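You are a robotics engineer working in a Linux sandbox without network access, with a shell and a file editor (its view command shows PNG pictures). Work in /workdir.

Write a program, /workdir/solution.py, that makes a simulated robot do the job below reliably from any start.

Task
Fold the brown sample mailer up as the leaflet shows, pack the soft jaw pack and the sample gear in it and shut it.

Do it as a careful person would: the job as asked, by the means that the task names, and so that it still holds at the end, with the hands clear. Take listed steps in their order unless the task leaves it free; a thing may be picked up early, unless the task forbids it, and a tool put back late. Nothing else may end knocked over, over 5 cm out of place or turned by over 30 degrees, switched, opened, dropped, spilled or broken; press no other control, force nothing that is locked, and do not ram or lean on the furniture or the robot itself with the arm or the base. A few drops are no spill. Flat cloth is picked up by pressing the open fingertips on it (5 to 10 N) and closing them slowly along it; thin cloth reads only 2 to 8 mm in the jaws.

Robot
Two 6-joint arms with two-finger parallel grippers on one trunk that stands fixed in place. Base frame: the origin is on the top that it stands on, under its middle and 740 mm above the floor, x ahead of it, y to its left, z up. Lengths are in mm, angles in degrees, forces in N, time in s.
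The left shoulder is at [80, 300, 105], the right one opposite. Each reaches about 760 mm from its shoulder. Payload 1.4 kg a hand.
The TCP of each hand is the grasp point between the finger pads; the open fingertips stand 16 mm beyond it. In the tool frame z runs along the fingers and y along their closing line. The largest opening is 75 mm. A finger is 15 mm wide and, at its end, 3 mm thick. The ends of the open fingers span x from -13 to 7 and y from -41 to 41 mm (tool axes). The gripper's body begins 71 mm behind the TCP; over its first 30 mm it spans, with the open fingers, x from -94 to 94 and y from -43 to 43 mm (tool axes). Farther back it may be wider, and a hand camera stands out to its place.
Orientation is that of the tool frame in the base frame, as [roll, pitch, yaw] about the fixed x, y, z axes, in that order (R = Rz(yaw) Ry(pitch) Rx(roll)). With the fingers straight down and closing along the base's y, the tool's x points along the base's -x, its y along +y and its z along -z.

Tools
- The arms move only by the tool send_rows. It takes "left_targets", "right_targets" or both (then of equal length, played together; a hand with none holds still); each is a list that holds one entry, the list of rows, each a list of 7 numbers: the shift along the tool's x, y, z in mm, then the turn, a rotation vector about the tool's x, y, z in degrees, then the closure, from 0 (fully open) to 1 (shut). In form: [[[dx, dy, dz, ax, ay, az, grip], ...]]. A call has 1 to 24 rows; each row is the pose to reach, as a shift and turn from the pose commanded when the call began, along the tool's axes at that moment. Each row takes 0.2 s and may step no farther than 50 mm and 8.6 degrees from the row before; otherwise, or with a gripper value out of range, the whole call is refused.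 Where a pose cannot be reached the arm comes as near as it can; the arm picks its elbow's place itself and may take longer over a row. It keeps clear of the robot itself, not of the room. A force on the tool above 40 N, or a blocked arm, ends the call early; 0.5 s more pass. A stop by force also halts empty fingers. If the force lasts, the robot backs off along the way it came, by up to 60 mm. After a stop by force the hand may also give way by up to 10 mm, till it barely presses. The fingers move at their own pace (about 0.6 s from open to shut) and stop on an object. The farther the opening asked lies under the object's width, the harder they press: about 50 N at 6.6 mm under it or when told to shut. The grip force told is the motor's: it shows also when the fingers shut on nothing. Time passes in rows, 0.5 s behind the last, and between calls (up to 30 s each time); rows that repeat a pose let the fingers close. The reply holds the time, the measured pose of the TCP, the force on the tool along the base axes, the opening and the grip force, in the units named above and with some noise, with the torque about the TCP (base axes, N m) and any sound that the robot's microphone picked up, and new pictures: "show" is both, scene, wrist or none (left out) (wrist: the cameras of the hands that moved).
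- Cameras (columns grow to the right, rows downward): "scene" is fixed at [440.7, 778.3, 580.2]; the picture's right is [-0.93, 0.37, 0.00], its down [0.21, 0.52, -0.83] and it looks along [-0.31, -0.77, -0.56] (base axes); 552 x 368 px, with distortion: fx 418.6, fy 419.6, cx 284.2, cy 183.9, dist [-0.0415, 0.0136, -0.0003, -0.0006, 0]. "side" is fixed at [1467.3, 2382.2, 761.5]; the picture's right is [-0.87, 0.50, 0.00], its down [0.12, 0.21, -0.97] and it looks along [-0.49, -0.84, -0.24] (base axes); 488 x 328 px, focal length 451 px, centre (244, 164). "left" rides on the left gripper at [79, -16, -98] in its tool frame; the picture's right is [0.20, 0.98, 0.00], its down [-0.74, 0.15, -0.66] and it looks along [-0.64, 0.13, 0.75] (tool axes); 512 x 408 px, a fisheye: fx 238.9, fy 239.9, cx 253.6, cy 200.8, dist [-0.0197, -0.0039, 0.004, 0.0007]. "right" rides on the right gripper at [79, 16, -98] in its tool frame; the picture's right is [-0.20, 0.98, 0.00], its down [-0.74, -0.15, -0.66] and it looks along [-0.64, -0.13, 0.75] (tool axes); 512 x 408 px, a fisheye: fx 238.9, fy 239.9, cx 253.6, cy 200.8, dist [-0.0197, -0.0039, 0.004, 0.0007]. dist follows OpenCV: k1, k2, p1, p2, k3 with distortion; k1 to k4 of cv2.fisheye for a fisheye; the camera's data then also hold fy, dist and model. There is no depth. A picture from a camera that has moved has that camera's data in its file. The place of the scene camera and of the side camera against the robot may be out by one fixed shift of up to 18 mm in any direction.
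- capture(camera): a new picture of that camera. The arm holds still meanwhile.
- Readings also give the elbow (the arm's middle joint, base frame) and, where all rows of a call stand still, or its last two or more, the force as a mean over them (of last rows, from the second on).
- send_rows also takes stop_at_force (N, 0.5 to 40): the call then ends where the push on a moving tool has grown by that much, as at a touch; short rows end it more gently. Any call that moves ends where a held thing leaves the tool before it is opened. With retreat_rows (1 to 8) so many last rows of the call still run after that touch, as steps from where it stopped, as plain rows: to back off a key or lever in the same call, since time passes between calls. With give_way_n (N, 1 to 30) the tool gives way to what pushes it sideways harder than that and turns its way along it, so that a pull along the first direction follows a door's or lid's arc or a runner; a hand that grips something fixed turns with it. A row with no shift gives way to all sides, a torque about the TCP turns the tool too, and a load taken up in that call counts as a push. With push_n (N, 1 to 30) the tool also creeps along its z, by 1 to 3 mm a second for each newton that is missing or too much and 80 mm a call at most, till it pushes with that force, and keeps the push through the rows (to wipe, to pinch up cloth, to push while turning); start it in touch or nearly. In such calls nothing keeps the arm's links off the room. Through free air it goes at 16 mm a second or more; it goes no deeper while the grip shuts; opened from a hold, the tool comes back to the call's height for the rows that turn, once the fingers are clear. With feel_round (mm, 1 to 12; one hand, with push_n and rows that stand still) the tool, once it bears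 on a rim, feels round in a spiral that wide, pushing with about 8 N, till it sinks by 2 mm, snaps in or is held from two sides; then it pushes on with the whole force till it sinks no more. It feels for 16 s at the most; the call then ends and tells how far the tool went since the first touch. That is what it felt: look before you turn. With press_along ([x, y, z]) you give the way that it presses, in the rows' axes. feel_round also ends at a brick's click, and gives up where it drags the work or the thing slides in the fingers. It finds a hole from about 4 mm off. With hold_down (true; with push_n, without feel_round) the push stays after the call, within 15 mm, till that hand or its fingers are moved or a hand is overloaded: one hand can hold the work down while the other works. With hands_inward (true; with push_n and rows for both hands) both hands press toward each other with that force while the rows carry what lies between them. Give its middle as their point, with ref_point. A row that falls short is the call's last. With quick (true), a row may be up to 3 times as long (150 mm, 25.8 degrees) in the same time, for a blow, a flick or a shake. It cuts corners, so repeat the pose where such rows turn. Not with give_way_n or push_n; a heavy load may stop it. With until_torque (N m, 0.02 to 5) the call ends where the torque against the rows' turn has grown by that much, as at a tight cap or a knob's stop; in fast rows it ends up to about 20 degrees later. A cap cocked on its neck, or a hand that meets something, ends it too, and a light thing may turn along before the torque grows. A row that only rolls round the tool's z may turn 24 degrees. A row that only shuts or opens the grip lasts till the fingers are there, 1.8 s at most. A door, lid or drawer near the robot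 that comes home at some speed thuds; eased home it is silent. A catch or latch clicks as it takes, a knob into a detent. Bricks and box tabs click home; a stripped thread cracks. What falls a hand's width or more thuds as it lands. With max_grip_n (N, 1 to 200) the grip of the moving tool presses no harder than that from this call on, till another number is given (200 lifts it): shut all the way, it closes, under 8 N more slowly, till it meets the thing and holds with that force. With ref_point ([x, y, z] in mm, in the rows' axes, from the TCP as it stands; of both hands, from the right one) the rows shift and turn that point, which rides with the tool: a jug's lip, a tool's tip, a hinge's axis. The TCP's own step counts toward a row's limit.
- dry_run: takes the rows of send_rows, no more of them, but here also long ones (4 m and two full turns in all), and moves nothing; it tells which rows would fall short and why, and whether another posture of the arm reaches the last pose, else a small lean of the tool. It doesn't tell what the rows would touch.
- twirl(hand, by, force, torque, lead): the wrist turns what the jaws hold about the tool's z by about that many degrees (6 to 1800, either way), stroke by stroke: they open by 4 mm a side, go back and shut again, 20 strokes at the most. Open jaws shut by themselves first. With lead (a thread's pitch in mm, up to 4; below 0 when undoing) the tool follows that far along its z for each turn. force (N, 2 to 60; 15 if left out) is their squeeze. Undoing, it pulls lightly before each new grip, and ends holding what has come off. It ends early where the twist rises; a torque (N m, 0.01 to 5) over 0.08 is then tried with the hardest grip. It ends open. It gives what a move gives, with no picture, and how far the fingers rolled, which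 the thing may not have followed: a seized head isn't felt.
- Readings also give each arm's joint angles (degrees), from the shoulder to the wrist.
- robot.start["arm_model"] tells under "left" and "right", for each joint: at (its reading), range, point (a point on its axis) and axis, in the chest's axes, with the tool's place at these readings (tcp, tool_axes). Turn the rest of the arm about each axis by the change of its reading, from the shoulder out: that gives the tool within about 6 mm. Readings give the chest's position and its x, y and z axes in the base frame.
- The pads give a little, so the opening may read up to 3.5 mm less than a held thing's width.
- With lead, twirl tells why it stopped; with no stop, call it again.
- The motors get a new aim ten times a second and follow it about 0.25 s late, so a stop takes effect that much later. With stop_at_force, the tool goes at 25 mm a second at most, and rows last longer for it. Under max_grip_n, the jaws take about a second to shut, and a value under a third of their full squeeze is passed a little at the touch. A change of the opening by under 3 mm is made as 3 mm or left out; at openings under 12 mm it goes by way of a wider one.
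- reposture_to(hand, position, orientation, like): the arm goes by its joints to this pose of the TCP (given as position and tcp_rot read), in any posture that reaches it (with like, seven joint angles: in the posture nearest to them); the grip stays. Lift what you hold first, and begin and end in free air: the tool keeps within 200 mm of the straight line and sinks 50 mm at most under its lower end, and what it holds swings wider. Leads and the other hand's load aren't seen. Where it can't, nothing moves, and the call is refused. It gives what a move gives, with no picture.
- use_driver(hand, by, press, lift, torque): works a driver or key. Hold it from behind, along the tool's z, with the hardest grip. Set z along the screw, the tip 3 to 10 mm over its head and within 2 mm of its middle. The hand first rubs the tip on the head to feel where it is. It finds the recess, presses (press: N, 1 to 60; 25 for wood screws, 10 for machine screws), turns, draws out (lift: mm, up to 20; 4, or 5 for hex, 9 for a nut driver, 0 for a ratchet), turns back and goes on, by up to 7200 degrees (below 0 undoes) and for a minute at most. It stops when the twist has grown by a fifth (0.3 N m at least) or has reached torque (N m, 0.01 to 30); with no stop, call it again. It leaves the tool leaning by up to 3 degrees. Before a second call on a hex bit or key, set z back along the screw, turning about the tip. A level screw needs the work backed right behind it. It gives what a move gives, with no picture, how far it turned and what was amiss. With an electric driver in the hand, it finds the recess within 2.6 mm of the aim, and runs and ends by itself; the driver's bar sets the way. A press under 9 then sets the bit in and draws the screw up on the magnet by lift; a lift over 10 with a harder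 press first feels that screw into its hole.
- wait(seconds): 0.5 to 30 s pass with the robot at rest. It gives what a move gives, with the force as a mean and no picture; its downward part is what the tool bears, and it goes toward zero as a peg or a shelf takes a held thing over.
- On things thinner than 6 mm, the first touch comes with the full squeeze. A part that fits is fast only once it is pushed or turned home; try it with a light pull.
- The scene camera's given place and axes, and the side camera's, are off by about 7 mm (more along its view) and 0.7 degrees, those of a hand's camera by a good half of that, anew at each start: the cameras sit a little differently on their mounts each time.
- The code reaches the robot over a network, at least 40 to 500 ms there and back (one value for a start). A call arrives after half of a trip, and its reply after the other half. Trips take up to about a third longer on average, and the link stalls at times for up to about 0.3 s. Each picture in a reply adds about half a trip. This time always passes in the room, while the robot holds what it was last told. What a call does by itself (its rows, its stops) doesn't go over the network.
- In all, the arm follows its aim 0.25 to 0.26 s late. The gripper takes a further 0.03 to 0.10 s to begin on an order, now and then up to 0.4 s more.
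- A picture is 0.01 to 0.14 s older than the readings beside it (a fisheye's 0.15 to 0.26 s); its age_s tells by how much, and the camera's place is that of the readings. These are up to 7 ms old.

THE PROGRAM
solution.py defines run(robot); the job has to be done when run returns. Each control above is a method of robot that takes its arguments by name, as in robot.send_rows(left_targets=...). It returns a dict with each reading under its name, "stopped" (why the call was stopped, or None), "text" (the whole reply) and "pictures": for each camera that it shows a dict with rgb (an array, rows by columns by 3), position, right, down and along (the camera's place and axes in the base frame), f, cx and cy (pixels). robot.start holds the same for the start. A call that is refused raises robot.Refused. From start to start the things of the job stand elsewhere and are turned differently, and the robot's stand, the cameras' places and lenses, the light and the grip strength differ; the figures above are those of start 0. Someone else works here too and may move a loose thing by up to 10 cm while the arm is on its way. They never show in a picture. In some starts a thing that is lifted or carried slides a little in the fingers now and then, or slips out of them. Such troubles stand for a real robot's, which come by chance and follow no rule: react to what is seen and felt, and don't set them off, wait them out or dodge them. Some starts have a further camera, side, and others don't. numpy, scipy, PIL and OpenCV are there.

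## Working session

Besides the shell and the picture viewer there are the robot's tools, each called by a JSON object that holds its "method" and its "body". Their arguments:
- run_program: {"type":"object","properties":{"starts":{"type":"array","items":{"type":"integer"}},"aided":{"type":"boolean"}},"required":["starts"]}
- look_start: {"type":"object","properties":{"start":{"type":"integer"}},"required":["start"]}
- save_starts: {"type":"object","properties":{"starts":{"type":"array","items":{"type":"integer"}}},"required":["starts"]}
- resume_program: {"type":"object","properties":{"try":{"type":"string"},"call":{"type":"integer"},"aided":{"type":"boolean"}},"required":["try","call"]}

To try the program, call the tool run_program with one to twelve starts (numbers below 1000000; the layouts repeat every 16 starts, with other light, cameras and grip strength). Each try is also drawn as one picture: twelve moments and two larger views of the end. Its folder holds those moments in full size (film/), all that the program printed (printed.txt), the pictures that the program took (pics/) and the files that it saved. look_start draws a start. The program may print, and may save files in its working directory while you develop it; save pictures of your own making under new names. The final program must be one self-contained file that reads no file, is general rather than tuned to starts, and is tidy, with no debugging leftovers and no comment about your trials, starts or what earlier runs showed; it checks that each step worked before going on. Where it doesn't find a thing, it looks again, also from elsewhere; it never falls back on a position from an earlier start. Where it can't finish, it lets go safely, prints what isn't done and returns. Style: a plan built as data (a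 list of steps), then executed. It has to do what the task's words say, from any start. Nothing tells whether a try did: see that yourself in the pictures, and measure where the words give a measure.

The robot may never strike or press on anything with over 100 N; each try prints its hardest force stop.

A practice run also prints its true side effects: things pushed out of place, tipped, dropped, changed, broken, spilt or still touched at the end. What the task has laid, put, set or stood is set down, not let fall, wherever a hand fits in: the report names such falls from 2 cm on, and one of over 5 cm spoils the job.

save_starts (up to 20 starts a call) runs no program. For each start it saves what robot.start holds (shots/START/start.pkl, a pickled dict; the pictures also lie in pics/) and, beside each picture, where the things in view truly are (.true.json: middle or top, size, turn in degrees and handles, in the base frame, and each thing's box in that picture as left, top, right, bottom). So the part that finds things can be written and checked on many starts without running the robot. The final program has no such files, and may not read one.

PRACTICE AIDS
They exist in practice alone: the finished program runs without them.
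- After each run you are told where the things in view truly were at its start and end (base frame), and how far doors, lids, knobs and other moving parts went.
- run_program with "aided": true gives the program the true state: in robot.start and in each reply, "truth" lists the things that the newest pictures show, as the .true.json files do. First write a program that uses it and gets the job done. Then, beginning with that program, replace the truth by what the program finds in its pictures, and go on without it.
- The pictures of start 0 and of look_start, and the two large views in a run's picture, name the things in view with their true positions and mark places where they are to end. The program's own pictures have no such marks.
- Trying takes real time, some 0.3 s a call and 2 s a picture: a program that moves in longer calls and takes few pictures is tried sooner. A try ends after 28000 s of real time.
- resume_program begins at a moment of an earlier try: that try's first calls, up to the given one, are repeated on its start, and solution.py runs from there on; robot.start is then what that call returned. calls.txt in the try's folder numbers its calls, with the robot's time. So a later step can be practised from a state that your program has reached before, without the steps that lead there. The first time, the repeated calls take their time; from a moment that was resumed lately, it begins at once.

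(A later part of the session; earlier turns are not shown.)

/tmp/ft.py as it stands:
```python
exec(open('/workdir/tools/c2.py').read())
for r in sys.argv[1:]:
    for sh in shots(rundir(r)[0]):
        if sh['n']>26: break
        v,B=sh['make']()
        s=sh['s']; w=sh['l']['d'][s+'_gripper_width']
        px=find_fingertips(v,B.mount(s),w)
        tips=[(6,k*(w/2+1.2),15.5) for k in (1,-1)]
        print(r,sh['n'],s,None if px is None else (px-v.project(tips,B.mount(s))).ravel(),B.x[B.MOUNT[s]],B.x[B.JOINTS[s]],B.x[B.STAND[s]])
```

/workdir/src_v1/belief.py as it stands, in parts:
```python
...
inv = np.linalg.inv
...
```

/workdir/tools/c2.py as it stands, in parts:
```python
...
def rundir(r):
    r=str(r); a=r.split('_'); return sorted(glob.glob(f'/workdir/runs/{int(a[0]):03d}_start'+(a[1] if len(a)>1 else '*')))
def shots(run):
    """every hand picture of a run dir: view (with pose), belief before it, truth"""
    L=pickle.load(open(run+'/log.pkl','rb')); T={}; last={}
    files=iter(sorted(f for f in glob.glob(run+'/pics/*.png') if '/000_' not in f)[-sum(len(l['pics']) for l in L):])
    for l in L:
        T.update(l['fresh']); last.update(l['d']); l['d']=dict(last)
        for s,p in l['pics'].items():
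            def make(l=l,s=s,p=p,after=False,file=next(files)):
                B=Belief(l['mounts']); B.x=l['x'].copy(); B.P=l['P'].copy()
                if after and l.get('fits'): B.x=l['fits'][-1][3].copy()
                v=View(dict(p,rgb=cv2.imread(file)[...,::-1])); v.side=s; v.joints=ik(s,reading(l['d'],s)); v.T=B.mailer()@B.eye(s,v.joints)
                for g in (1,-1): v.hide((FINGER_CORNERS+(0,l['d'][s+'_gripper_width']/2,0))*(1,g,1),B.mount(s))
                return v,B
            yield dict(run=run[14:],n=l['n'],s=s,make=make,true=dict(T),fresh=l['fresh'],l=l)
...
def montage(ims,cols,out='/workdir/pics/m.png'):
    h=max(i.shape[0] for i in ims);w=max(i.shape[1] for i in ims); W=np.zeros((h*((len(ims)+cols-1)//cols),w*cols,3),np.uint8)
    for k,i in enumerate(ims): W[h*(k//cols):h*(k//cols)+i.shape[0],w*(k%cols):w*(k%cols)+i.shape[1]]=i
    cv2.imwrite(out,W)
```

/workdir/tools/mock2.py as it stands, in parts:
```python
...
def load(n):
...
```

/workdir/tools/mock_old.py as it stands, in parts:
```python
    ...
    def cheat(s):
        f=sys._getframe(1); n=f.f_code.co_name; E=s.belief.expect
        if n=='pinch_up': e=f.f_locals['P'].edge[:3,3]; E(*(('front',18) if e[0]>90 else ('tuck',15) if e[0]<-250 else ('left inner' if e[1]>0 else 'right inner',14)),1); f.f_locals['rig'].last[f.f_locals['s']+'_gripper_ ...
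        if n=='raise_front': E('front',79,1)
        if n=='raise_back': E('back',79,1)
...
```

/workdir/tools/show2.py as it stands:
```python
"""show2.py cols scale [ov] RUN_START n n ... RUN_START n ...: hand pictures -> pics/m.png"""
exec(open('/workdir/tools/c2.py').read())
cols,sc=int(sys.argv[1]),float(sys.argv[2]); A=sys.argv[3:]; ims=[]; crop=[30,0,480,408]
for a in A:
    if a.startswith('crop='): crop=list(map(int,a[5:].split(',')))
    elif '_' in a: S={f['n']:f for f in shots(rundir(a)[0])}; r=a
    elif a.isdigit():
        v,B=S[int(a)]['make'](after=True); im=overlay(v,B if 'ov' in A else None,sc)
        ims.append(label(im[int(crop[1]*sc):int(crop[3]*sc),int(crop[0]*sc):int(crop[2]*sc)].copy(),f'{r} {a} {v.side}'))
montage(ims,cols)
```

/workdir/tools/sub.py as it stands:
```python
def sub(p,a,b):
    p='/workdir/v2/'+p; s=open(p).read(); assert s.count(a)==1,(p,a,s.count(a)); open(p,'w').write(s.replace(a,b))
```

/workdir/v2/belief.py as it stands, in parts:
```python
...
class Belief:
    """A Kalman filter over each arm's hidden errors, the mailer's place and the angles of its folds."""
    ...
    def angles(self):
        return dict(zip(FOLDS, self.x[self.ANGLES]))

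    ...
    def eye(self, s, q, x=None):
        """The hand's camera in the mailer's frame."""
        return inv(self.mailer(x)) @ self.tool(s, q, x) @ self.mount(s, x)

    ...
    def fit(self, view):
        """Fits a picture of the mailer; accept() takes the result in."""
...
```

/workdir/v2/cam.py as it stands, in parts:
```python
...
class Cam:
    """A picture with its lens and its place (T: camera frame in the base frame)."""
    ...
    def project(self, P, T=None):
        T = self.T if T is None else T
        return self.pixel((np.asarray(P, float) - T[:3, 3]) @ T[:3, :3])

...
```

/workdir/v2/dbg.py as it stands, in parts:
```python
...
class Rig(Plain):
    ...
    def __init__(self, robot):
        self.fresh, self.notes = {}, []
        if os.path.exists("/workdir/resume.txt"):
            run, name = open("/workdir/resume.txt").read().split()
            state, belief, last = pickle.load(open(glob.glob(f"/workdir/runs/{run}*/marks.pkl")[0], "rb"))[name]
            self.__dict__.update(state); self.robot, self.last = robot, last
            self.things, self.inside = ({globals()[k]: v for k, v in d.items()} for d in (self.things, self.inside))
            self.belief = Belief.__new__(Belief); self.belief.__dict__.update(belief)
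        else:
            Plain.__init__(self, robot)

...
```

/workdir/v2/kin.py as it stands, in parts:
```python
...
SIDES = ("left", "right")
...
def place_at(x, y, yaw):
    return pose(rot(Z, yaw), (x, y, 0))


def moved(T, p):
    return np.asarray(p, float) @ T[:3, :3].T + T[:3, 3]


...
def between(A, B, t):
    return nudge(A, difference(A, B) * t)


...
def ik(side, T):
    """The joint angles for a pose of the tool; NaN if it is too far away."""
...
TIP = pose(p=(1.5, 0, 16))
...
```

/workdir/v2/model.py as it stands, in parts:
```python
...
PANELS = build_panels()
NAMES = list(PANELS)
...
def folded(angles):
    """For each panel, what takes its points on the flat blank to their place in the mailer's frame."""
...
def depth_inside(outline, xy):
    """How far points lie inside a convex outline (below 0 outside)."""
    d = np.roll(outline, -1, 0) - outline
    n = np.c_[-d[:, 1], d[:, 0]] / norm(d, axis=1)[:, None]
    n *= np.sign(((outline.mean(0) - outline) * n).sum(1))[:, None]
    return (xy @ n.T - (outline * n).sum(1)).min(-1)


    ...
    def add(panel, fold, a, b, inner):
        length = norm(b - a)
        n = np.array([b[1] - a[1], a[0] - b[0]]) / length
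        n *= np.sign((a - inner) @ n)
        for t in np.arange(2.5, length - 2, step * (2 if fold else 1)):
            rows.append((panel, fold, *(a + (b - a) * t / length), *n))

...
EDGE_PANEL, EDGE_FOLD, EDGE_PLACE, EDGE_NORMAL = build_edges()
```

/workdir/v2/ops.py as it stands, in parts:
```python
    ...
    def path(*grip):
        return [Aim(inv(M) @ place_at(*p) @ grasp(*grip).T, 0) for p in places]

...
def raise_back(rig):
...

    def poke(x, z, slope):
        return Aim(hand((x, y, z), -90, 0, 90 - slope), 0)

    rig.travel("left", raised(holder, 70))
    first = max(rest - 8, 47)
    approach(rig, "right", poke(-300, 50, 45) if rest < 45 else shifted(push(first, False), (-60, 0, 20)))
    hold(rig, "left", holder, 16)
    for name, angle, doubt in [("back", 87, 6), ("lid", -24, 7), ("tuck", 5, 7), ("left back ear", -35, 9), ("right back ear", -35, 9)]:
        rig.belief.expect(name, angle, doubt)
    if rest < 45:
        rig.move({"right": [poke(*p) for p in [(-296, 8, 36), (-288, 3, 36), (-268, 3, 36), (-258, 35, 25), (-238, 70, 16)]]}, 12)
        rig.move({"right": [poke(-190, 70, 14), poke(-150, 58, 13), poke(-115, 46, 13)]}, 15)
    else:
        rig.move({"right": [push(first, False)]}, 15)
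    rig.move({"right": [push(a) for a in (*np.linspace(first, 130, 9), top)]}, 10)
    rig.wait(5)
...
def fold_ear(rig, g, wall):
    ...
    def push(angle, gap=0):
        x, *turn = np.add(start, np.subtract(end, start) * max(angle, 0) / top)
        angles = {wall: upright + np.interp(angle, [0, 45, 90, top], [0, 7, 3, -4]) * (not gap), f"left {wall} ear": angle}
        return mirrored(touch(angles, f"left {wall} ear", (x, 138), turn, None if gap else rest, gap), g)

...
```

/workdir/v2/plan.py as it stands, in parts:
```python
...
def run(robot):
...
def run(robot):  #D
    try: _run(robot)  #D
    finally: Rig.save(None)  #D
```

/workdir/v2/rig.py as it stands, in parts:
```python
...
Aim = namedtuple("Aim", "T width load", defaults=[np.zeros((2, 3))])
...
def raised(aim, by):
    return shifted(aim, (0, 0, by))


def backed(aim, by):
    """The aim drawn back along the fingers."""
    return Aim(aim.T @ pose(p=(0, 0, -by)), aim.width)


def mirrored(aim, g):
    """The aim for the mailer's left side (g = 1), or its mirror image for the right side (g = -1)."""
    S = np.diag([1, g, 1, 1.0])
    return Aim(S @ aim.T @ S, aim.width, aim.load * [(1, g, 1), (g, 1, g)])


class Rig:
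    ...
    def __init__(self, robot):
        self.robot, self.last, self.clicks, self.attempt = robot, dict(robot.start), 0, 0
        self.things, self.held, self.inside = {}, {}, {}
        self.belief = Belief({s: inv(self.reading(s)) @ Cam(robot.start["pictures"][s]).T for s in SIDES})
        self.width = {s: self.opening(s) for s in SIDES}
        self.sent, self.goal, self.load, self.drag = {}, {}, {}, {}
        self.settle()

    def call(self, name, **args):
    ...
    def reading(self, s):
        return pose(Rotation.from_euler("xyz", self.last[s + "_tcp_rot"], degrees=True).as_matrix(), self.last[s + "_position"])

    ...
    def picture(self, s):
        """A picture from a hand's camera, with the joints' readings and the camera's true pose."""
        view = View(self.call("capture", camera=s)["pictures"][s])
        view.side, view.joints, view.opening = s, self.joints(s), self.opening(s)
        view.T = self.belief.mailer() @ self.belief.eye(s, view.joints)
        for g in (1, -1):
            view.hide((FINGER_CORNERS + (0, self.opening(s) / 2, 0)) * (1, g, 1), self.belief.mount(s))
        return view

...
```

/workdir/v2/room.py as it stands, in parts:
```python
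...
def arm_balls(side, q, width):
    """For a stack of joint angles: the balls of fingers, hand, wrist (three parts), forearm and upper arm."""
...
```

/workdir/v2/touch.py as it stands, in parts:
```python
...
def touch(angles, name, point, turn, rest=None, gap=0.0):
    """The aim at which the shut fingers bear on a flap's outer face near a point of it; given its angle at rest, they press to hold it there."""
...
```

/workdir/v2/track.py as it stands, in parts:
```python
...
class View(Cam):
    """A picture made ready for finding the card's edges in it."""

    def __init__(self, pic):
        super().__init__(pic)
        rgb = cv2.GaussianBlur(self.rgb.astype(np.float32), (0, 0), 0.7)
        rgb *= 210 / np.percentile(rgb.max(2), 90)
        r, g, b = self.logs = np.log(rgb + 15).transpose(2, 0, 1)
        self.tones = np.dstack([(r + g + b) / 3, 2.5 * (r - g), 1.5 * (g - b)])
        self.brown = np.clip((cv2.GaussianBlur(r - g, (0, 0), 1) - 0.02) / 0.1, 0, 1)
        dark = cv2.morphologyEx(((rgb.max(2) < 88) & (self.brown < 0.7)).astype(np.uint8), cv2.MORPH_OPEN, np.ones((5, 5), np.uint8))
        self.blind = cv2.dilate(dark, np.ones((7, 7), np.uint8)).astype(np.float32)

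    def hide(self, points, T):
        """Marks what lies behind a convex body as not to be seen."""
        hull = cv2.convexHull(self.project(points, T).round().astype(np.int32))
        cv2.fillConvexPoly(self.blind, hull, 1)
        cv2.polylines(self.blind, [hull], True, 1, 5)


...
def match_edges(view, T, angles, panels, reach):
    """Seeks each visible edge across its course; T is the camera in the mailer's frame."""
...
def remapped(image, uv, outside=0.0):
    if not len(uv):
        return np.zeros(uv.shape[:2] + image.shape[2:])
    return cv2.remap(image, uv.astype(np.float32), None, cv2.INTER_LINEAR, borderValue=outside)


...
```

```bash
cd /workdir && python3 tools/show2.py 3 1 ov 70_6 4 8 14 16 21 29; python3 /tmp/ft.py 70_6 | cut -c1-200
```

```text
70_6 4 left [ 7.7 -4.2  6.4 -6. ] [0. 0. 0. 0. 0. 0.] [0. 0. 0. 0. 0. 0.] [ 0.   0.  -1.5  0.  -0.7  0. ]
70_6 6 left [ 8.2 -9.8  6.4 -6. ] [0. 0. 0. 0. 0. 0.] [0. 0. 0. 0. 0. 0.] [ 0.   0.  -1.5  0.  -0.7  0. ]
70_6 8 left [ 7.8 -4.5  6.4 -6. ] [0. 0. 0. 0. 0. 0.] [0. 0. 0. 0. 0. 0.] [ 0.   0.  -1.5  0.  -0.7  0. ]
70_6 10 left [ 8.6 -6.2  6.  -7.7] [ 0.1 -1.  -1.1 -0.1 -0.  -0. ] [-0.  -0.1 -0.  -1.4 -0.9  0.4] [-0.3  0.4 -1.7 -0.  -0.7  0.1]
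70_6 12 left [ 3.  -4.4  6.  -4.4] [-1.4  0.   4.9  0.1 -0.  -0.1] [ 0.3 -0.  -0.1 -2.1  0.   1.6] [-1.   0.7 -1.4 -0.1 -0.6  0.1]
70_6 14 left [ 3.  -4.4  6.1 -4.6] [-1.4  0.   4.9  0.1 -0.  -0.1] [ 0.3 -0.  -0.1 -2.1  0.   1.6] [-1.   0.7 -1.4 -0.1 -0.6  0.1]
70_6 16 left [ 3.2 -4.2  6.  -4.4] [-1.4  0.   4.9  0.1 -0.  -0.1] [ 0.3 -0.  -0.1 -2.1  0.   1.6] [-1.   0.7 -1.4 -0.1 -0.6  0.1]
70_6 19 right [-2.1  9.5  0.7  9.6] [0. 0. 0. 0. 0. 0.] [0. 0. 0. 0. 0. 0.] [ 0.   0.  -1.5  0.  -0.7  0. ]
70_6 21 right [0.6 3.4 2.6 4.4] [ 1.4 -3.7 -1.3 -0.2  0.  -0.1] [ 0.  -0.2 -0.  -4.6 -1.5 -0.6] [-0.9 -1.1 -2.2  0.1 -0.8 -0.2]
70_6 23 right [-10.1   5.   -0.6   3.6] [-0.4 -4.2 -1.7 -0.2 -0.1 -0.1] [ 0.3 -0.1  0.1 -5.  -1.2 -0.1] [-1.2 -1.2 -2.   0.1 -0.7 -0.1]
70_6 25 right [-2.7  3.2 -0.3  3.5] [-0.5 -4.2 -1.2 -0.3  0.   0. ] [ 0.4 -0.   0.1 -5.1 -0.8  0.4] [-1.4 -1.2 -2.1  0.1 -0.7 -0.1]
```

View /workdir/pics/m.png

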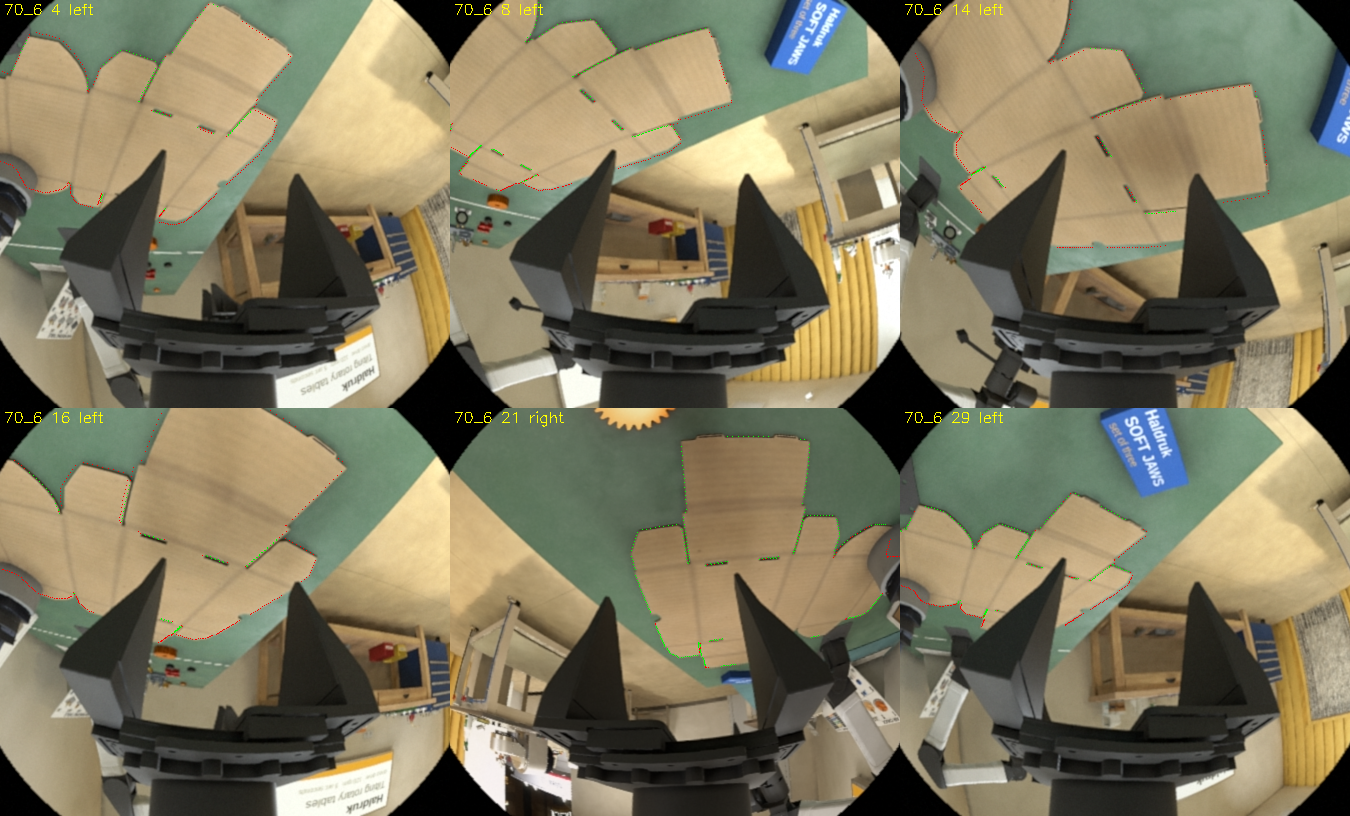

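```bash
cd /workdir && cat > /tmp/d.py <<'E'
exec(open('/workdir/tools/c2.py').read())
for r,ns in (('70_6',(14,21)),('70_5',(8,19)),('70_2',(8,19,26)),('70_3',(8,19))):
  for sh in shots(rundir(r)[0]):
    if sh['n'] not in ns: continue
    v,B=sh['make'](after=True)
    m=match_edges(v,B.eye(v.side,v.joints),B.angles(),range(len(NAMES)),3)
    ok=m['seen']&(EDGE_FOLD[m['edge']]==0)&(m['panel']>0)
    steps=np.arange(-6,6.1,1); line=m['uv'][ok][:,None]+m['normal'][ok][:,None]*steps[:,None]
    print(r,sh['n'],v.side,'found',m['found'][ok].mean().round(2),'offset',np.percentile(m['offset'][ok&m['found']],[10,50,90]))
    np.set_printoptions(precision=2)
    print('  r-g',np.median(remapped(v.logs[0]-v.logs[1],line),0)); print('  g-b',np.median(remapped(v.logs[1]-v.logs[2],line),0)); print('  lum',np.median(remapped(v.tones[...,0],line),0))
E
python3 /tmp/d.py
```

```text
70_6 14 left found 0.44 offset [-1.8  0.7  2.2]
  r-g [ 0.13  0.13  0.12  0.12  0.12  0.11  0.09  0.04 -0.   -0.09 -0.15 -0.16 -0.16]
  g-b [0.25 0.25 0.25 0.24 0.24 0.24 0.23 0.22 0.21 0.2  0.19 0.18 0.18]
  lum [5.23 5.23 5.22 5.21 5.19 5.17 5.14 5.07 5.01 4.93 4.92 4.94 4.96]
70_6 21 right found 0.9 offset [-1.01  0.08  0.74]
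  r-g [ 0.16  0.16  0.16  0.16  0.14  0.11  0.05 -0.03 -0.1  -0.14 -0.14 -0.14 -0.14]
  g-b [0.28 0.27 0.27 0.26 0.26 0.25 0.24 0.22 0.21 0.2  0.2  0.2  0.2 ]
  lum [5.08 5.08 5.08 5.07 5.04 4.99 4.88 4.79 4.76 4.78 4.82 4.83 4.85]
70_5 8 left found 0.96 offset [-0.98 -0.02  0.83]
  r-g [ 0.18  0.18  0.18  0.17  0.16  0.15  0.1   0.02 -0.06 -0.1  -0.11 -0.12 -0.12]
  g-b [0.3  0.3  0.3  0.29 0.28 0.28 0.3  0.28 0.26 0.25 0.25 0.25 0.25]
  lum [5.04 5.04 5.05 5.06 5.04 4.94 4.78 4.74 4.74 4.76 4.76 4.75 4.76]
70_5 19 right found 0.93 offset [-0.77  0.2   0.83]
  r-g [ 0.2   0.2   0.2   0.2   0.18  0.16  0.11  0.05 -0.03 -0.09 -0.1  -0.1  -0.1 ]
  g-b [0.32 0.32 0.32 0.31 0.3  0.29 0.3  0.29 0.27 0.26 0.26 0.26 0.26]
  lum [5.1  5.1  5.1  5.1  5.08 5.   4.85 4.78 4.77 4.77 4.78 4.79 4.79]
70_2 8 left found 0.96 offset [-0.97 -0.09  0.63]
  r-g [ 0.19  0.19  0.19  0.19  0.18  0.17  0.14  0.07 -0.03 -0.09 -0.11 -0.12 -0.12]
  g-b [0.3  0.3  0.3  0.29 0.28 0.28 0.29 0.28 0.26 0.24 0.24 0.24 0.24]
  lum [5.12 5.12 5.12 5.12 5.09 5.01 4.89 4.86 4.85 4.85 4.85 4.85 4.85]
70_2 19 right found 0.77 offset [-1.06  0.15  1.17]
  r-g [ 0.15  0.15  0.15  0.15  0.13  0.11  0.07  0.01 -0.07 -0.12 -0.14 -0.15 -0.15]
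  g-b [0.27 0.27 0.26 0.26 0.25 0.25 0.24 0.23 0.22 0.2  0.2  0.2  0.2 ]
  lum [5.17 5.17 5.17 5.15 5.11 5.03 4.98 4.89 4.87 4.86 4.86 4.86 4.86]
70_2 26 right found 0.64 offset [-0.6   0.21  0.91]
  r-g [ 0.15  0.15  0.15  0.14  0.13  0.11  0.07 -0.   -0.09 -0.14 -0.15 -0.15 -0.15]
  g-b [0.26 0.26 0.25 0.25 0.24 0.24 0.24 0.23 0.21 0.2  0.2  0.2  0.2 ]
  lum [5.1  5.1  5.1  5.09 5.05 4.97 4.86 4.79 4.77 4.81 4.84 4.84 4.84]
70_3 8 left found 0.96 offset [-1.37  0.06  1.16]
  r-g [ 0.19  0.19  0.19  0.19  0.18  0.16  0.13  0.08 -0.03 -0.09 -0.11 -0.12 -0.12]
  g-b [0.31 0.31 0.3  0.3  0.29 0.28 0.28 0.28 0.27 0.25 0.24 0.24 0.24]
  lum [5.01 5.01 5.01 5.01 5.01 4.96 4.8  4.72 4.74 4.74 4.75 4.76 4.76]
70_3 19 right found 0.93 offset [-0.93  0.14  0.91]
  r-g [ 0.17  0.17  0.17  0.17  0.15  0.12  0.06 -0.03 -0.1  -0.13 -0.14 -0.14 -0.13]
  g-b [0.32 0.31 0.31 0.3  0.3  0.3  0.3  0.28 0.26 0.25 0.25 0.25 0.25]
  lum [5.13 5.14 5.14 5.14 5.12 5.06 4.92 4.83 4.81 4.82 4.84 4.84 4.84]
```

```bash
cd /workdir && ls shots | tr '\n' ' '; cat > /tmp/cast.py <<'E'
exec(open('/workdir/tools/c2.py').read())
np.set_printoptions(precision=2)
ims=[]
for n in sorted(map(int,os.listdir('/workdir/shots'))):
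    st=pickle.load(open(f'/workdir/shots/{n}/start.pkl','rb')); o=[]
    T={t['name']:t for c in ('scene','left','right','side') if os.path.exists(f'/workdir/shots/{n}/pics/000_{c}.true.json') for t in json.load(open(f'/workdir/shots/{n}/pics/000_{c}.true.json'))['things']}
    t=T['brown sample mailer']; M=place_at(*t['centre'][:2],t['yaw']-90)
    for s in SIDES:
        v=View(st['pictures'][s]); r,g,b=v.logs
        pts=np.array([(x,y,3) for x in range(-45,46,10) for y in range(-200,201,10)]); uv=v.project(moved(M,pts))
        ok=(uv>5).all(1)&(uv<(505,400)).all(1); uv=uv[ok][None]; bl=remapped(v.blind,uv)[0]<.01
        card=[np.median(remapped(c,uv)[0][bl]) if bl.any() else np.nan for c in (r-g,g-b,g)]
        tb=(r-g<0)&(g-b>0.05)&(v.blind==0)
        o+=[s[0],np.array(card),bl.sum(),np.array([np.median(c[tb]) for c in (r-g,g-b,g)]),tb.mean().round(2),int(np.percentile(v.rgb.max(2),90))]
        if n<4: ims.append(v.rgb[::2,::2,::-1])
    print(n,*o)
montage(ims,4)
E
python3 /tmp/cast.py
```

```text
0 1 10 11 12 13 14 15 2 3 4 5 6 7 8 9 0 l [nan nan nan] 0 [-0.06  0.19  4.99] 0.23 232 r [0.16 0.25 5.21] 3 [-0.14  0.17  4.96] 0.28 217Traceback (most recent call last):
  File "/tmp/cast.py", line 11, in <module>
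    ok=(uv>5).all(1)&(uv<(505,400)).all(1); uv=uv[ok][None]; bl=remapped(v.blind,uv)[0]<.01
                                                                ~~~~~~~~^^^^^^^^^^^^
  File "<string>", line 80, in remapped
cv2.error: OpenCV(4.12.0) /io/opencv/modules/imgproc/src/imgwarp.cpp:1703: error: (-215:Assertion failed) !_map1.empty() in function 'remap'
```

View /workdir/pics/m.png

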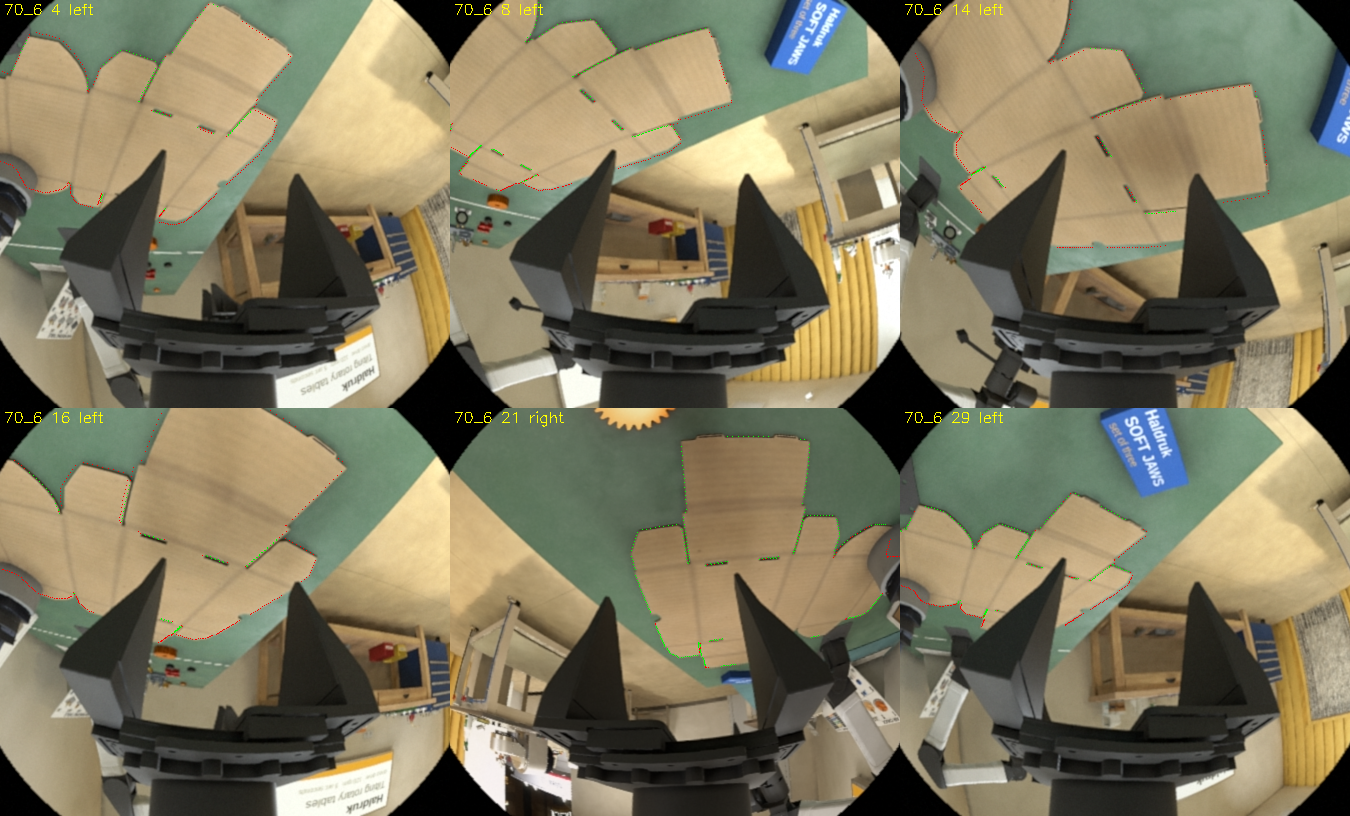

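```bash
cd /workdir && cat > /tmp/cast.py <<'E'
exec(open('/workdir/tools/c2.py').read())
np.set_printoptions(precision=2)
ims=[]
for n in sorted(map(int,os.listdir('/workdir/shots'))):
    st=pickle.load(open(f'/workdir/shots/{n}/start.pkl','rb')); o=[]
    for s in SIDES:
        v=View(st['pictures'][s]); r,g,b=v.logs
        tb=(r-g<0)&(g-b>0.1)&(v.blind==0)
        fl=(r-g>0.04)&(g-b>0.1)&(v.blind==0)
        o+=[s[0],np.array([np.median(c[tb]) for c in (r-g,g-b,g)]),tb.mean().round(2),np.array([np.median(c[fl]) for c in (r-g,g-b,g)]),int(np.percentile(v.rgb.max(2),90))]
        if n in (0,2,3,6): ims.append(v.rgb[::2,::2,::-1])
    print(n,*o)
montage(ims,4)
E
python3 /tmp/cast.py
```

```text
0 l [-0.06  0.19  4.99] 0.22 [0.18 0.26 5.06] 232 r [-0.14  0.17  4.96] 0.27 [0.12 0.25 5.18] 217
1 l [-0.14  0.21  5.06] 0.05 [0.13 0.27 5.13] 207 r [-0.15  0.21  4.98] 0.27 [0.12 0.26 5.21] 230
2 l [-0.12  0.2   4.96] 0.12 [0.15 0.27 5.11] 206 r [-0.16  0.17  4.9 ] 0.26 [0.12 0.25 5.11] 248
3 l [-0.1   0.2   4.99] 0.14 [0.14 0.27 5.17] 251 r [-0.13  0.22  5.  ] 0.27 [0.13 0.28 5.1 ] 255
4 l [-0.14  0.15  5.11] 0.22 [0.12 0.25 5.18] 227 r [-0.15  0.17  4.98] 0.27 [0.12 0.25 5.14] 253
5 l [-0.12  0.2   4.99] 0.1 [0.13 0.27 5.15] 233 r [-0.11  0.23  4.9 ] 0.15 [0.15 0.28 5.11] 230
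6 l [-0.18  0.16  5.06] 0.12 [0.1  0.25 5.21] 216 r [-0.16  0.18  4.88] 0.25 [0.14 0.28 5.09] 205
7 l [-0.08  0.24  5.  ] 0.11 [0.16 0.32 5.15] 255 r [-0.13  0.21  4.92] 0.24 [0.13 0.29 5.14] 225
8 l [-0.14  0.19  4.92] 0.12 [0.14 0.28 5.12] 220 r [-0.16  0.19  4.92] 0.26 [0.11 0.26 5.09] 211
9 l [-0.17  0.18  5.1 ] 0.19 [0.08 0.27 5.22] 211 r [-0.18  0.18  5.07] 0.31 [0.09 0.26 5.15] 255
10 l [-0.1   0.16  5.06] 0.17 [0.14 0.24 5.11] 254 r [-0.1   0.19  5.04] 0.26 [0.14 0.26 5.1 ] 255
11 l [-0.12  0.16  5.  ] 0.13 [0.12 0.21 5.22] 234 r [-0.16  0.14  4.98] 0.15 [0.1  0.2  5.22] 245
12 l [-0.12  0.21  4.99] 0.07 [0.14 0.28 5.18] 203 r [-0.13  0.21  4.88] 0.19 [0.13 0.26 5.1 ] 230
13 l [-0.08  0.23  4.92] 0.12 [0.17 0.31 5.1 ] 202 r [-0.12  0.23  4.93] 0.23 [0.15 0.29 5.14] 207
14 l [-0.12  0.2   5.03] 0.09 [0.14 0.28 5.16] 208 r [-0.1   0.22  4.87] 0.17 [0.17 0.28 5.03] 209
15 l [-0.09  0.18  5.04] 0.12 [0.15 0.28 5.08] 255 r [-0.08  0.22  4.99] 0.24 [0.16 0.26 4.9 ] 255
```

View /workdir/pics/m.png

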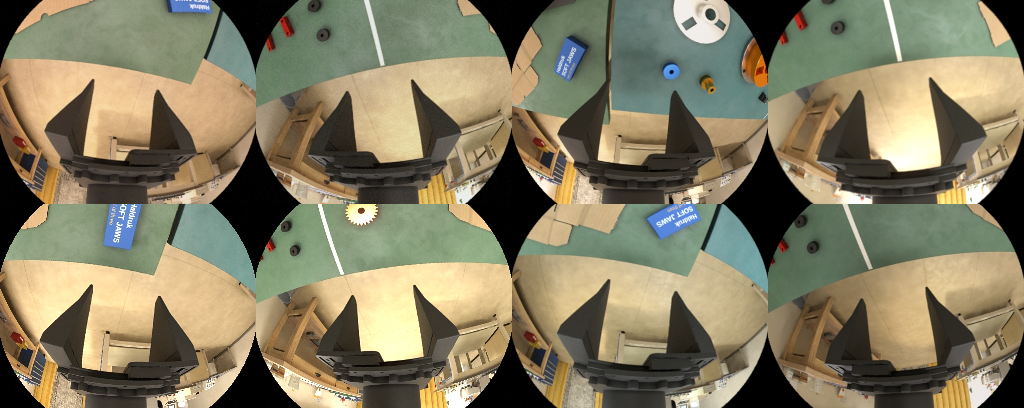

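```bash
cd /workdir && python3 - <<'E'
exec(open('tools/sub.py').read())
sub('track.py','''    def __init__(self, pic):
        super().__init__(pic)
        rgb = cv2''','''    def __init__(self, pic, cast=0.0):
        super().__init__(pic)
        rgb = cv2''')
sub('track.py','(cv2.GaussianBlur(r - g, (0, 0), 1) - 0.02) / 0.1','(cv2.GaussianBlur(r - g, (0, 0), 1) - cast - 0.01) / 0.1')
sub('track.py','''    def hide(self, points, T):''','''    def colour_cast(self):
        """How much redder than usual the green table looks."""
        r, g, b = self.logs
        table = (r < g) & (g - b > 0.1) & (self.blind == 0)
        return np.median((r - g)[table]) + 0.11 if table.mean() > 0.02 else 0.0

    def hide(self, points, T):''')
sub('rig.py','''        self.belief = Belief({s: inv(self.reading(s)) @ Cam(robot.start["pictures"][s]).T for s in SIDES})
''','''        views = {s: View(robot.start["pictures"][s]) for s in SIDES}
        self.cast = {s: views[s].colour_cast() for s in SIDES}
        self.belief = Belief({s: inv(self.reading(s)) @ views[s].T for s in SIDES})
''')
sub('rig.py','View(self.call("capture", camera=s)["pictures"][s])','View(self.call("capture", camera=s)["pictures"][s], self.cast[s])')
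sub('dbg.py','''            self.belief = Belief.__new__''','''            if "cast" not in state: self.cast = {s: View(pickle.load(open(f"/workdir/shots/{run.split('start')[1]}/start.pkl", "rb"))["pictures"][s]).colour_cast() for s in SIDES}
            self.belief = Belief.__new__''')
p='/workdir/tools/c2.py'; s=open(p).read()
s=s.replace("v=View(dict(p,rgb=cv2.imread(file)[...,::-1]));","v=View(dict(p,rgb=cv2.imread(file)[...,::-1]),cast_of(run,s)); v.opening=l['d'][s+'_gripper_width'];")
s=s.replace("def shots(run):","""_C={}
def cast_of(run,s):
    if os.environ.get('NOCAST'): return 0.01
    if (run,s) not in _C:
        n=run.split('start')[1]; f=f'/workdir/shots/{n}/start.pkl'
        _C[run,s]=View(pickle.load(open(f,'rb'))['pictures'][s]).colour_cast() if os.path.exists(f) else pickle.load(open(run+'/marks.pkl','rb'))['0'][0]['cast'][s]
    return _C[run,s]
def shots(run):""")
open(p,'w').write(s)
E
cat > /tmp/sc.py <<'E'
exec(open('/workdir/tools/c2.py').read())
for r in sys.argv[1:]:
    S={'left':[],'right':[]}
    for sh in shots(rundir(r)[0]):
        if not sh['l'].get('fits') or sh['n']>130: continue
        v,B=sh['make'](); S[v.side].append(B.fit(v)['score'])
    print(r,*[f"{s[0]} {cast_of(rundir(r)[0],s):.2f} {np.percentile(x,10):.2f} {np.median(x):.2f}" for s,x in S.items()])
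E
NOCAST=1 python3 /tmp/sc.py 70_6 70_2 69_0 70_3 > /tmp/o1 & python3 /tmp/sc.py 70_6 70_2 69_0 70_3; wait; cat /tmp/o1; cat tools/scanbench.py tools/scaneval.py
```

```text
70_6 l -0.07 0.82 0.89 r -0.05 0.79 0.88
70_2 l -0.01 0.49 0.89 r -0.05 0.75 0.85
69_0 l 0.05 0.67 0.88 r -0.03 0.82 0.88
70_3 l 0.01 0.83 0.92 r -0.02 0.83 0.93
70_6 l 0.01 0.24 0.51 r 0.01 0.77 0.86
70_2 l 0.01 0.48 0.89 r 0.01 0.63 0.71
69_0 l 0.01 0.68 0.88 r 0.01 0.82 0.85
70_3 l 0.01 0.83 0.92 r 0.01 0.81 0.95
"""collect support curves of fold scans for logged pictures -> /tmp/scan_RUN.pkl"""
exec(open('/workdir/tools/c2.py').read())
TR=np.arange(-56,124,2.0)
def curves(view,T,angles,name):
    A,Bv=[],[]
    for a in TR:
        m=match_edges(view,T,{**angles,name:a},range(len(NAMES)),2.5)
        sup=m["found"]*np.minimum(m["strength"]/0.2,1)*np.exp(-(m["offset"]/1.8)**2)
        own=m["seen"]&np.isin(m["panel"],borne_by(name))&(EDGE_FOLD[m["edge"]]!=NAMES.index(name))
        A.append((sup[own].sum(),own.sum()))
        ok=m["seen"]; cell=(m["uv"][ok]//5)@(1,1000); u,i=np.unique(cell,return_inverse=True)
        mean=np.bincount(i,sup[ok])/np.bincount(i)
        Bv.append((mean.sum(),len(u)))
    return np.array(A),np.array(Bv)
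for r in sys.argv[1:]:
    out=[]; S=list(shots(rundir(r)[0])); prev={}
    for k,f in enumerate(S):
        if not f['l'].get('fits'): continue
        v,B=f['make'](after=True); ang=B.angles()
        true={n:f['true'][n]['now'] for n in FOLDS if n in f['true']}
        for n in FOLDS:
            if n in f['fresh']: ang[n]=f['fresh'][n]['now']
        for n in FOLDS:
            if n not in f['fresh'] or 'outer' in n or 'top' in n: continue
            if abs(true[n]-prev.get(n,(0,0))[0])>8: prev[n]=(true[n],k)
            if n not in prev or k-prev[n][1]>7: continue
            out.append(dict(run=r,n=f['n'],s=f['s'],name=n,true=true[n],c=curves(v,B.eye(v.side,v.joints),ang,n)))
    pickle.dump(out,open(f'/tmp/scan_{r}.pkl','wb')); print(r,len(out))
import pickle,glob,numpy as np
D=[d for f in sorted(glob.glob('/tmp/scan_*.pkl')) for d in pickle.load(open(f,'rb'))]
TR=np.arange(-56,124,2.0)
def decide(d,variant,c,prior,doubt,cap,margin,least=0):
    S=d['c'][variant]; m=S[:,0]-c*S[:,1]-np.minimum(0.4*((TR-prior)/doubt)**2,cap)
    if d['name']=='lid': m[TR>92]=-99
    b=m.argmax(); r=m[abs(TR-TR[b])>9].max()
    if variant==0: return TR[b] if m[b]>max(7,1.25*r) else None
    return TR[b] if m[b]-r>margin and d['c'][0][b,0]>=least else None
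def rate(*a,show=False,**k):
    o=[]
    for off in (0,7,-7,45,-45):
        n=[0,0,0]
        for d in D:
            p=np.clip(d['true']+off,-40,100); x=decide(d,a[0],a[1],p,7,*a[2:]); i=1 if x is None else 0 if abs(x-d['true'])<6 else 2; n[i]+=1
            if show and i==2 and off in show: print('   ',off,d['run'],d['n'],d['s'],d['name'],d['true'],x)
        o.append(n)
    return o
if __name__=='__main__':
    print(len(D)); print('A',rate(0,.25,7,0))
    for c in (.3,.4,.5):
        for cap in (4,7):
            for margin in (2,3,4): print('B',c,cap,margin,rate(1,c,cap,margin))
```

```bash
cd /workdir && cat > tools/draw.py <<'E'
"""orthographic sketches of hand + card"""
exec(open('/workdir/tools/c2.py').read())
def gaps(s,aim,angles,skip=(),M=place_at(285,0,180),lim=14):
    q=ik(s,M@aim.T@inv(TIP))[None]
    parts=arm_balls(s,q,aim.width); out={}
    F=folded(angles)
    for n in NAMES:
        if n in skip or abs(F[n]-np.eye(4)).max()<3: continue
        g=[]
        for b in (parts[0][0],np.concatenate(parts[1:-1],1)[0]):
            p=moved(inv(M@F[n]),b[:,:3]); g.append(round((np.hypot(p[:,2]-1.5,np.minimum(depth_inside(PANELS[n][3],p[:,:2]),0))-1.5-b[:,3]).min()))
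        if min(g)<lim: out[n]=tuple(g)
    return out, q[0].round()
def sketch(items,M=place_at(285,0,180),views=((0,1),(0,2),(1,2)),size=420,sc=1.1,centre=(-30,60,60)):
    ims=[]
    for s,aim,angles,text in items:
        q=ik(s,M@aim.T@inv(TIP))[None]; balls=np.concatenate(arm_balls(s,q,aim.width)[:-1],1)[0]; P=moved(inv(M),balls[:,:3]); F=folded(angles)
        for a,b in views:
            im=np.full((size,size,3),255,np.uint8); px=lambda p:np.c_[size/2+sc*(p[:,a]-centre[a]),size/2-sc*(p[:,b]-centre[b])].round().astype(np.int32)
            for c,r in zip(px(P),balls[:,3]): cv2.circle(im,tuple(map(int,c)),int(max(r*sc,1)),(170,170,170),1)
            for n in NAMES:
                o=PANELS[n][3]; cv2.polylines(im,[px(moved(F[n],np.c_[o,np.full(len(o),1.5)]))],True,(0,0,200) if 'ear' in n else (200,0,0) if 'wing' in n else (0,120,0),1)
            cv2.putText(im,f"{text} {'xyz'[a]}{'xyz'[b]}",(3,14),0,.5,(0,0,0),1); ims.append(im)
    montage(ims,len(views))
E
cat > /tmp/ear.py <<'E'
exec(open('/workdir/tools/draw.py').read())
g=1;s='right';wall='back';upright=83;top=147;rest=-41
start, end = ((-92, 153, -9, 48), (-80, 153, 30, 28))
def push(angle, gap=0):
    x, *turn = np.add(start, np.subtract(end, start) * max(angle, 0) / top)
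    angles = {wall: upright + np.interp(angle, [0, 45, 90, top], [0, 7, 3, -4]) * (not gap), f"left {wall} ear": angle}
    return mirrored(touch(angles, f"left {wall} ear", (x, 138), turn, None if gap else rest, gap), g)
A={'front':77,'back':83,'lid':-25,'tuck':13,'left back ear':-37,'left inner':13}
behind=push(rest,13); up=raised(backed(behind,30),55)
for t in np.linspace(0,1,5): a=Aim(between(up.T,behind.T,t),0); print(t,a.T[:3,3].round(),*gaps(s,a,A))
for an in np.linspace(rest,top,11): a=push(an); print(round(an),a.T[:3,3].round(),a.T[:3,2].round(2),*gaps(s,a,{**A,'left back ear':an}))
sketch([(s,up,A,'up'),(s,behind,A,'behind')],centre=(-60,130,80),sc=1.4)
E
python3 /tmp/ear.py
```

```text
0.0 [-113.  123.  104.] {'left wing': (-1, 40)} [  5.  13. 108.  38.  45.  37.]
0.25 [-115.  118.   85.] {'left wing': (2, 25)} [  6.  14. 110.  33.  45.  38.]
0.5 [-116.  112.   67.] {'left wing': (7, 7)} [  7.  16. 113.  28.  46.  39.]
0.75 [-118.  107.   48.] {'left wing': (12, 3)} [  7.  18. 115.  23.  46.  40.]
1.0 [-119.  101.   29.] {'left back ear': (12, 36), 'left wing': (21, 7)} [  8.  21. 116.  19.  46.  41.]
-41 [-109.  110.   30.] [-0.2 -0.7 -0.7] {'left back ear': (3, 48), 'left wing': (17, 7)} [  7.  19. 119.  19.  46.  39.]
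-22 [-94. 128.  32.] [-0.2 -0.7 -0.7] {'left back ear': (0, 54)} [  4.  16. 122.  22.  45.  36.]
-3 [-75. 137.  35.] [-0.2 -0.7 -0.7] {'left back ear': (0, 56)} [  3.  12. 126.  23.  44.  34.]
15 [-57. 139.  35.] [-0.2 -0.7 -0.7] {'left back ear': (-1, 57)} [  4.   4. 133.  19.  49.  38.]
34 [-40. 135.  34.] [-0.3 -0.6 -0.7] {'left back ear': (-2, 57)} [  8.  -4. 140.  15.  56.  44.]
53 [-27. 127.  33.] [-0.4 -0.5 -0.8] {'left back ear': (-2, 58)} [ 13. -10. 145.  13.  64.  50.]
72 [-20. 115.  32.] [-0.4 -0.5 -0.8] {'left back ear': (0, 60)} [ 20. -15. 147.  11.  73.  56.]
91 [-16. 101.  32.] [-0.5 -0.4 -0.8] {'left back ear': (0, 61)} [ 29. -17. 147.  11.  84.  63.]
109 [-18.  86.  32.] [-0.5 -0.3 -0.8] {'left back ear': (0, 62)} [ 36. -15. 145.  12.  94.  68.]
128 [-25.  71.  31.] [-0.6 -0.2 -0.8] {'left back ear': (0, 62)} [ 43. -11. 142.  13. 104.  72.]
147 [-35.  61.  29.] [-0.6 -0.1 -0.8] {'left back ear': (-2, 59)} [ 47.  -6. 138.  14. 112.  75.]
```

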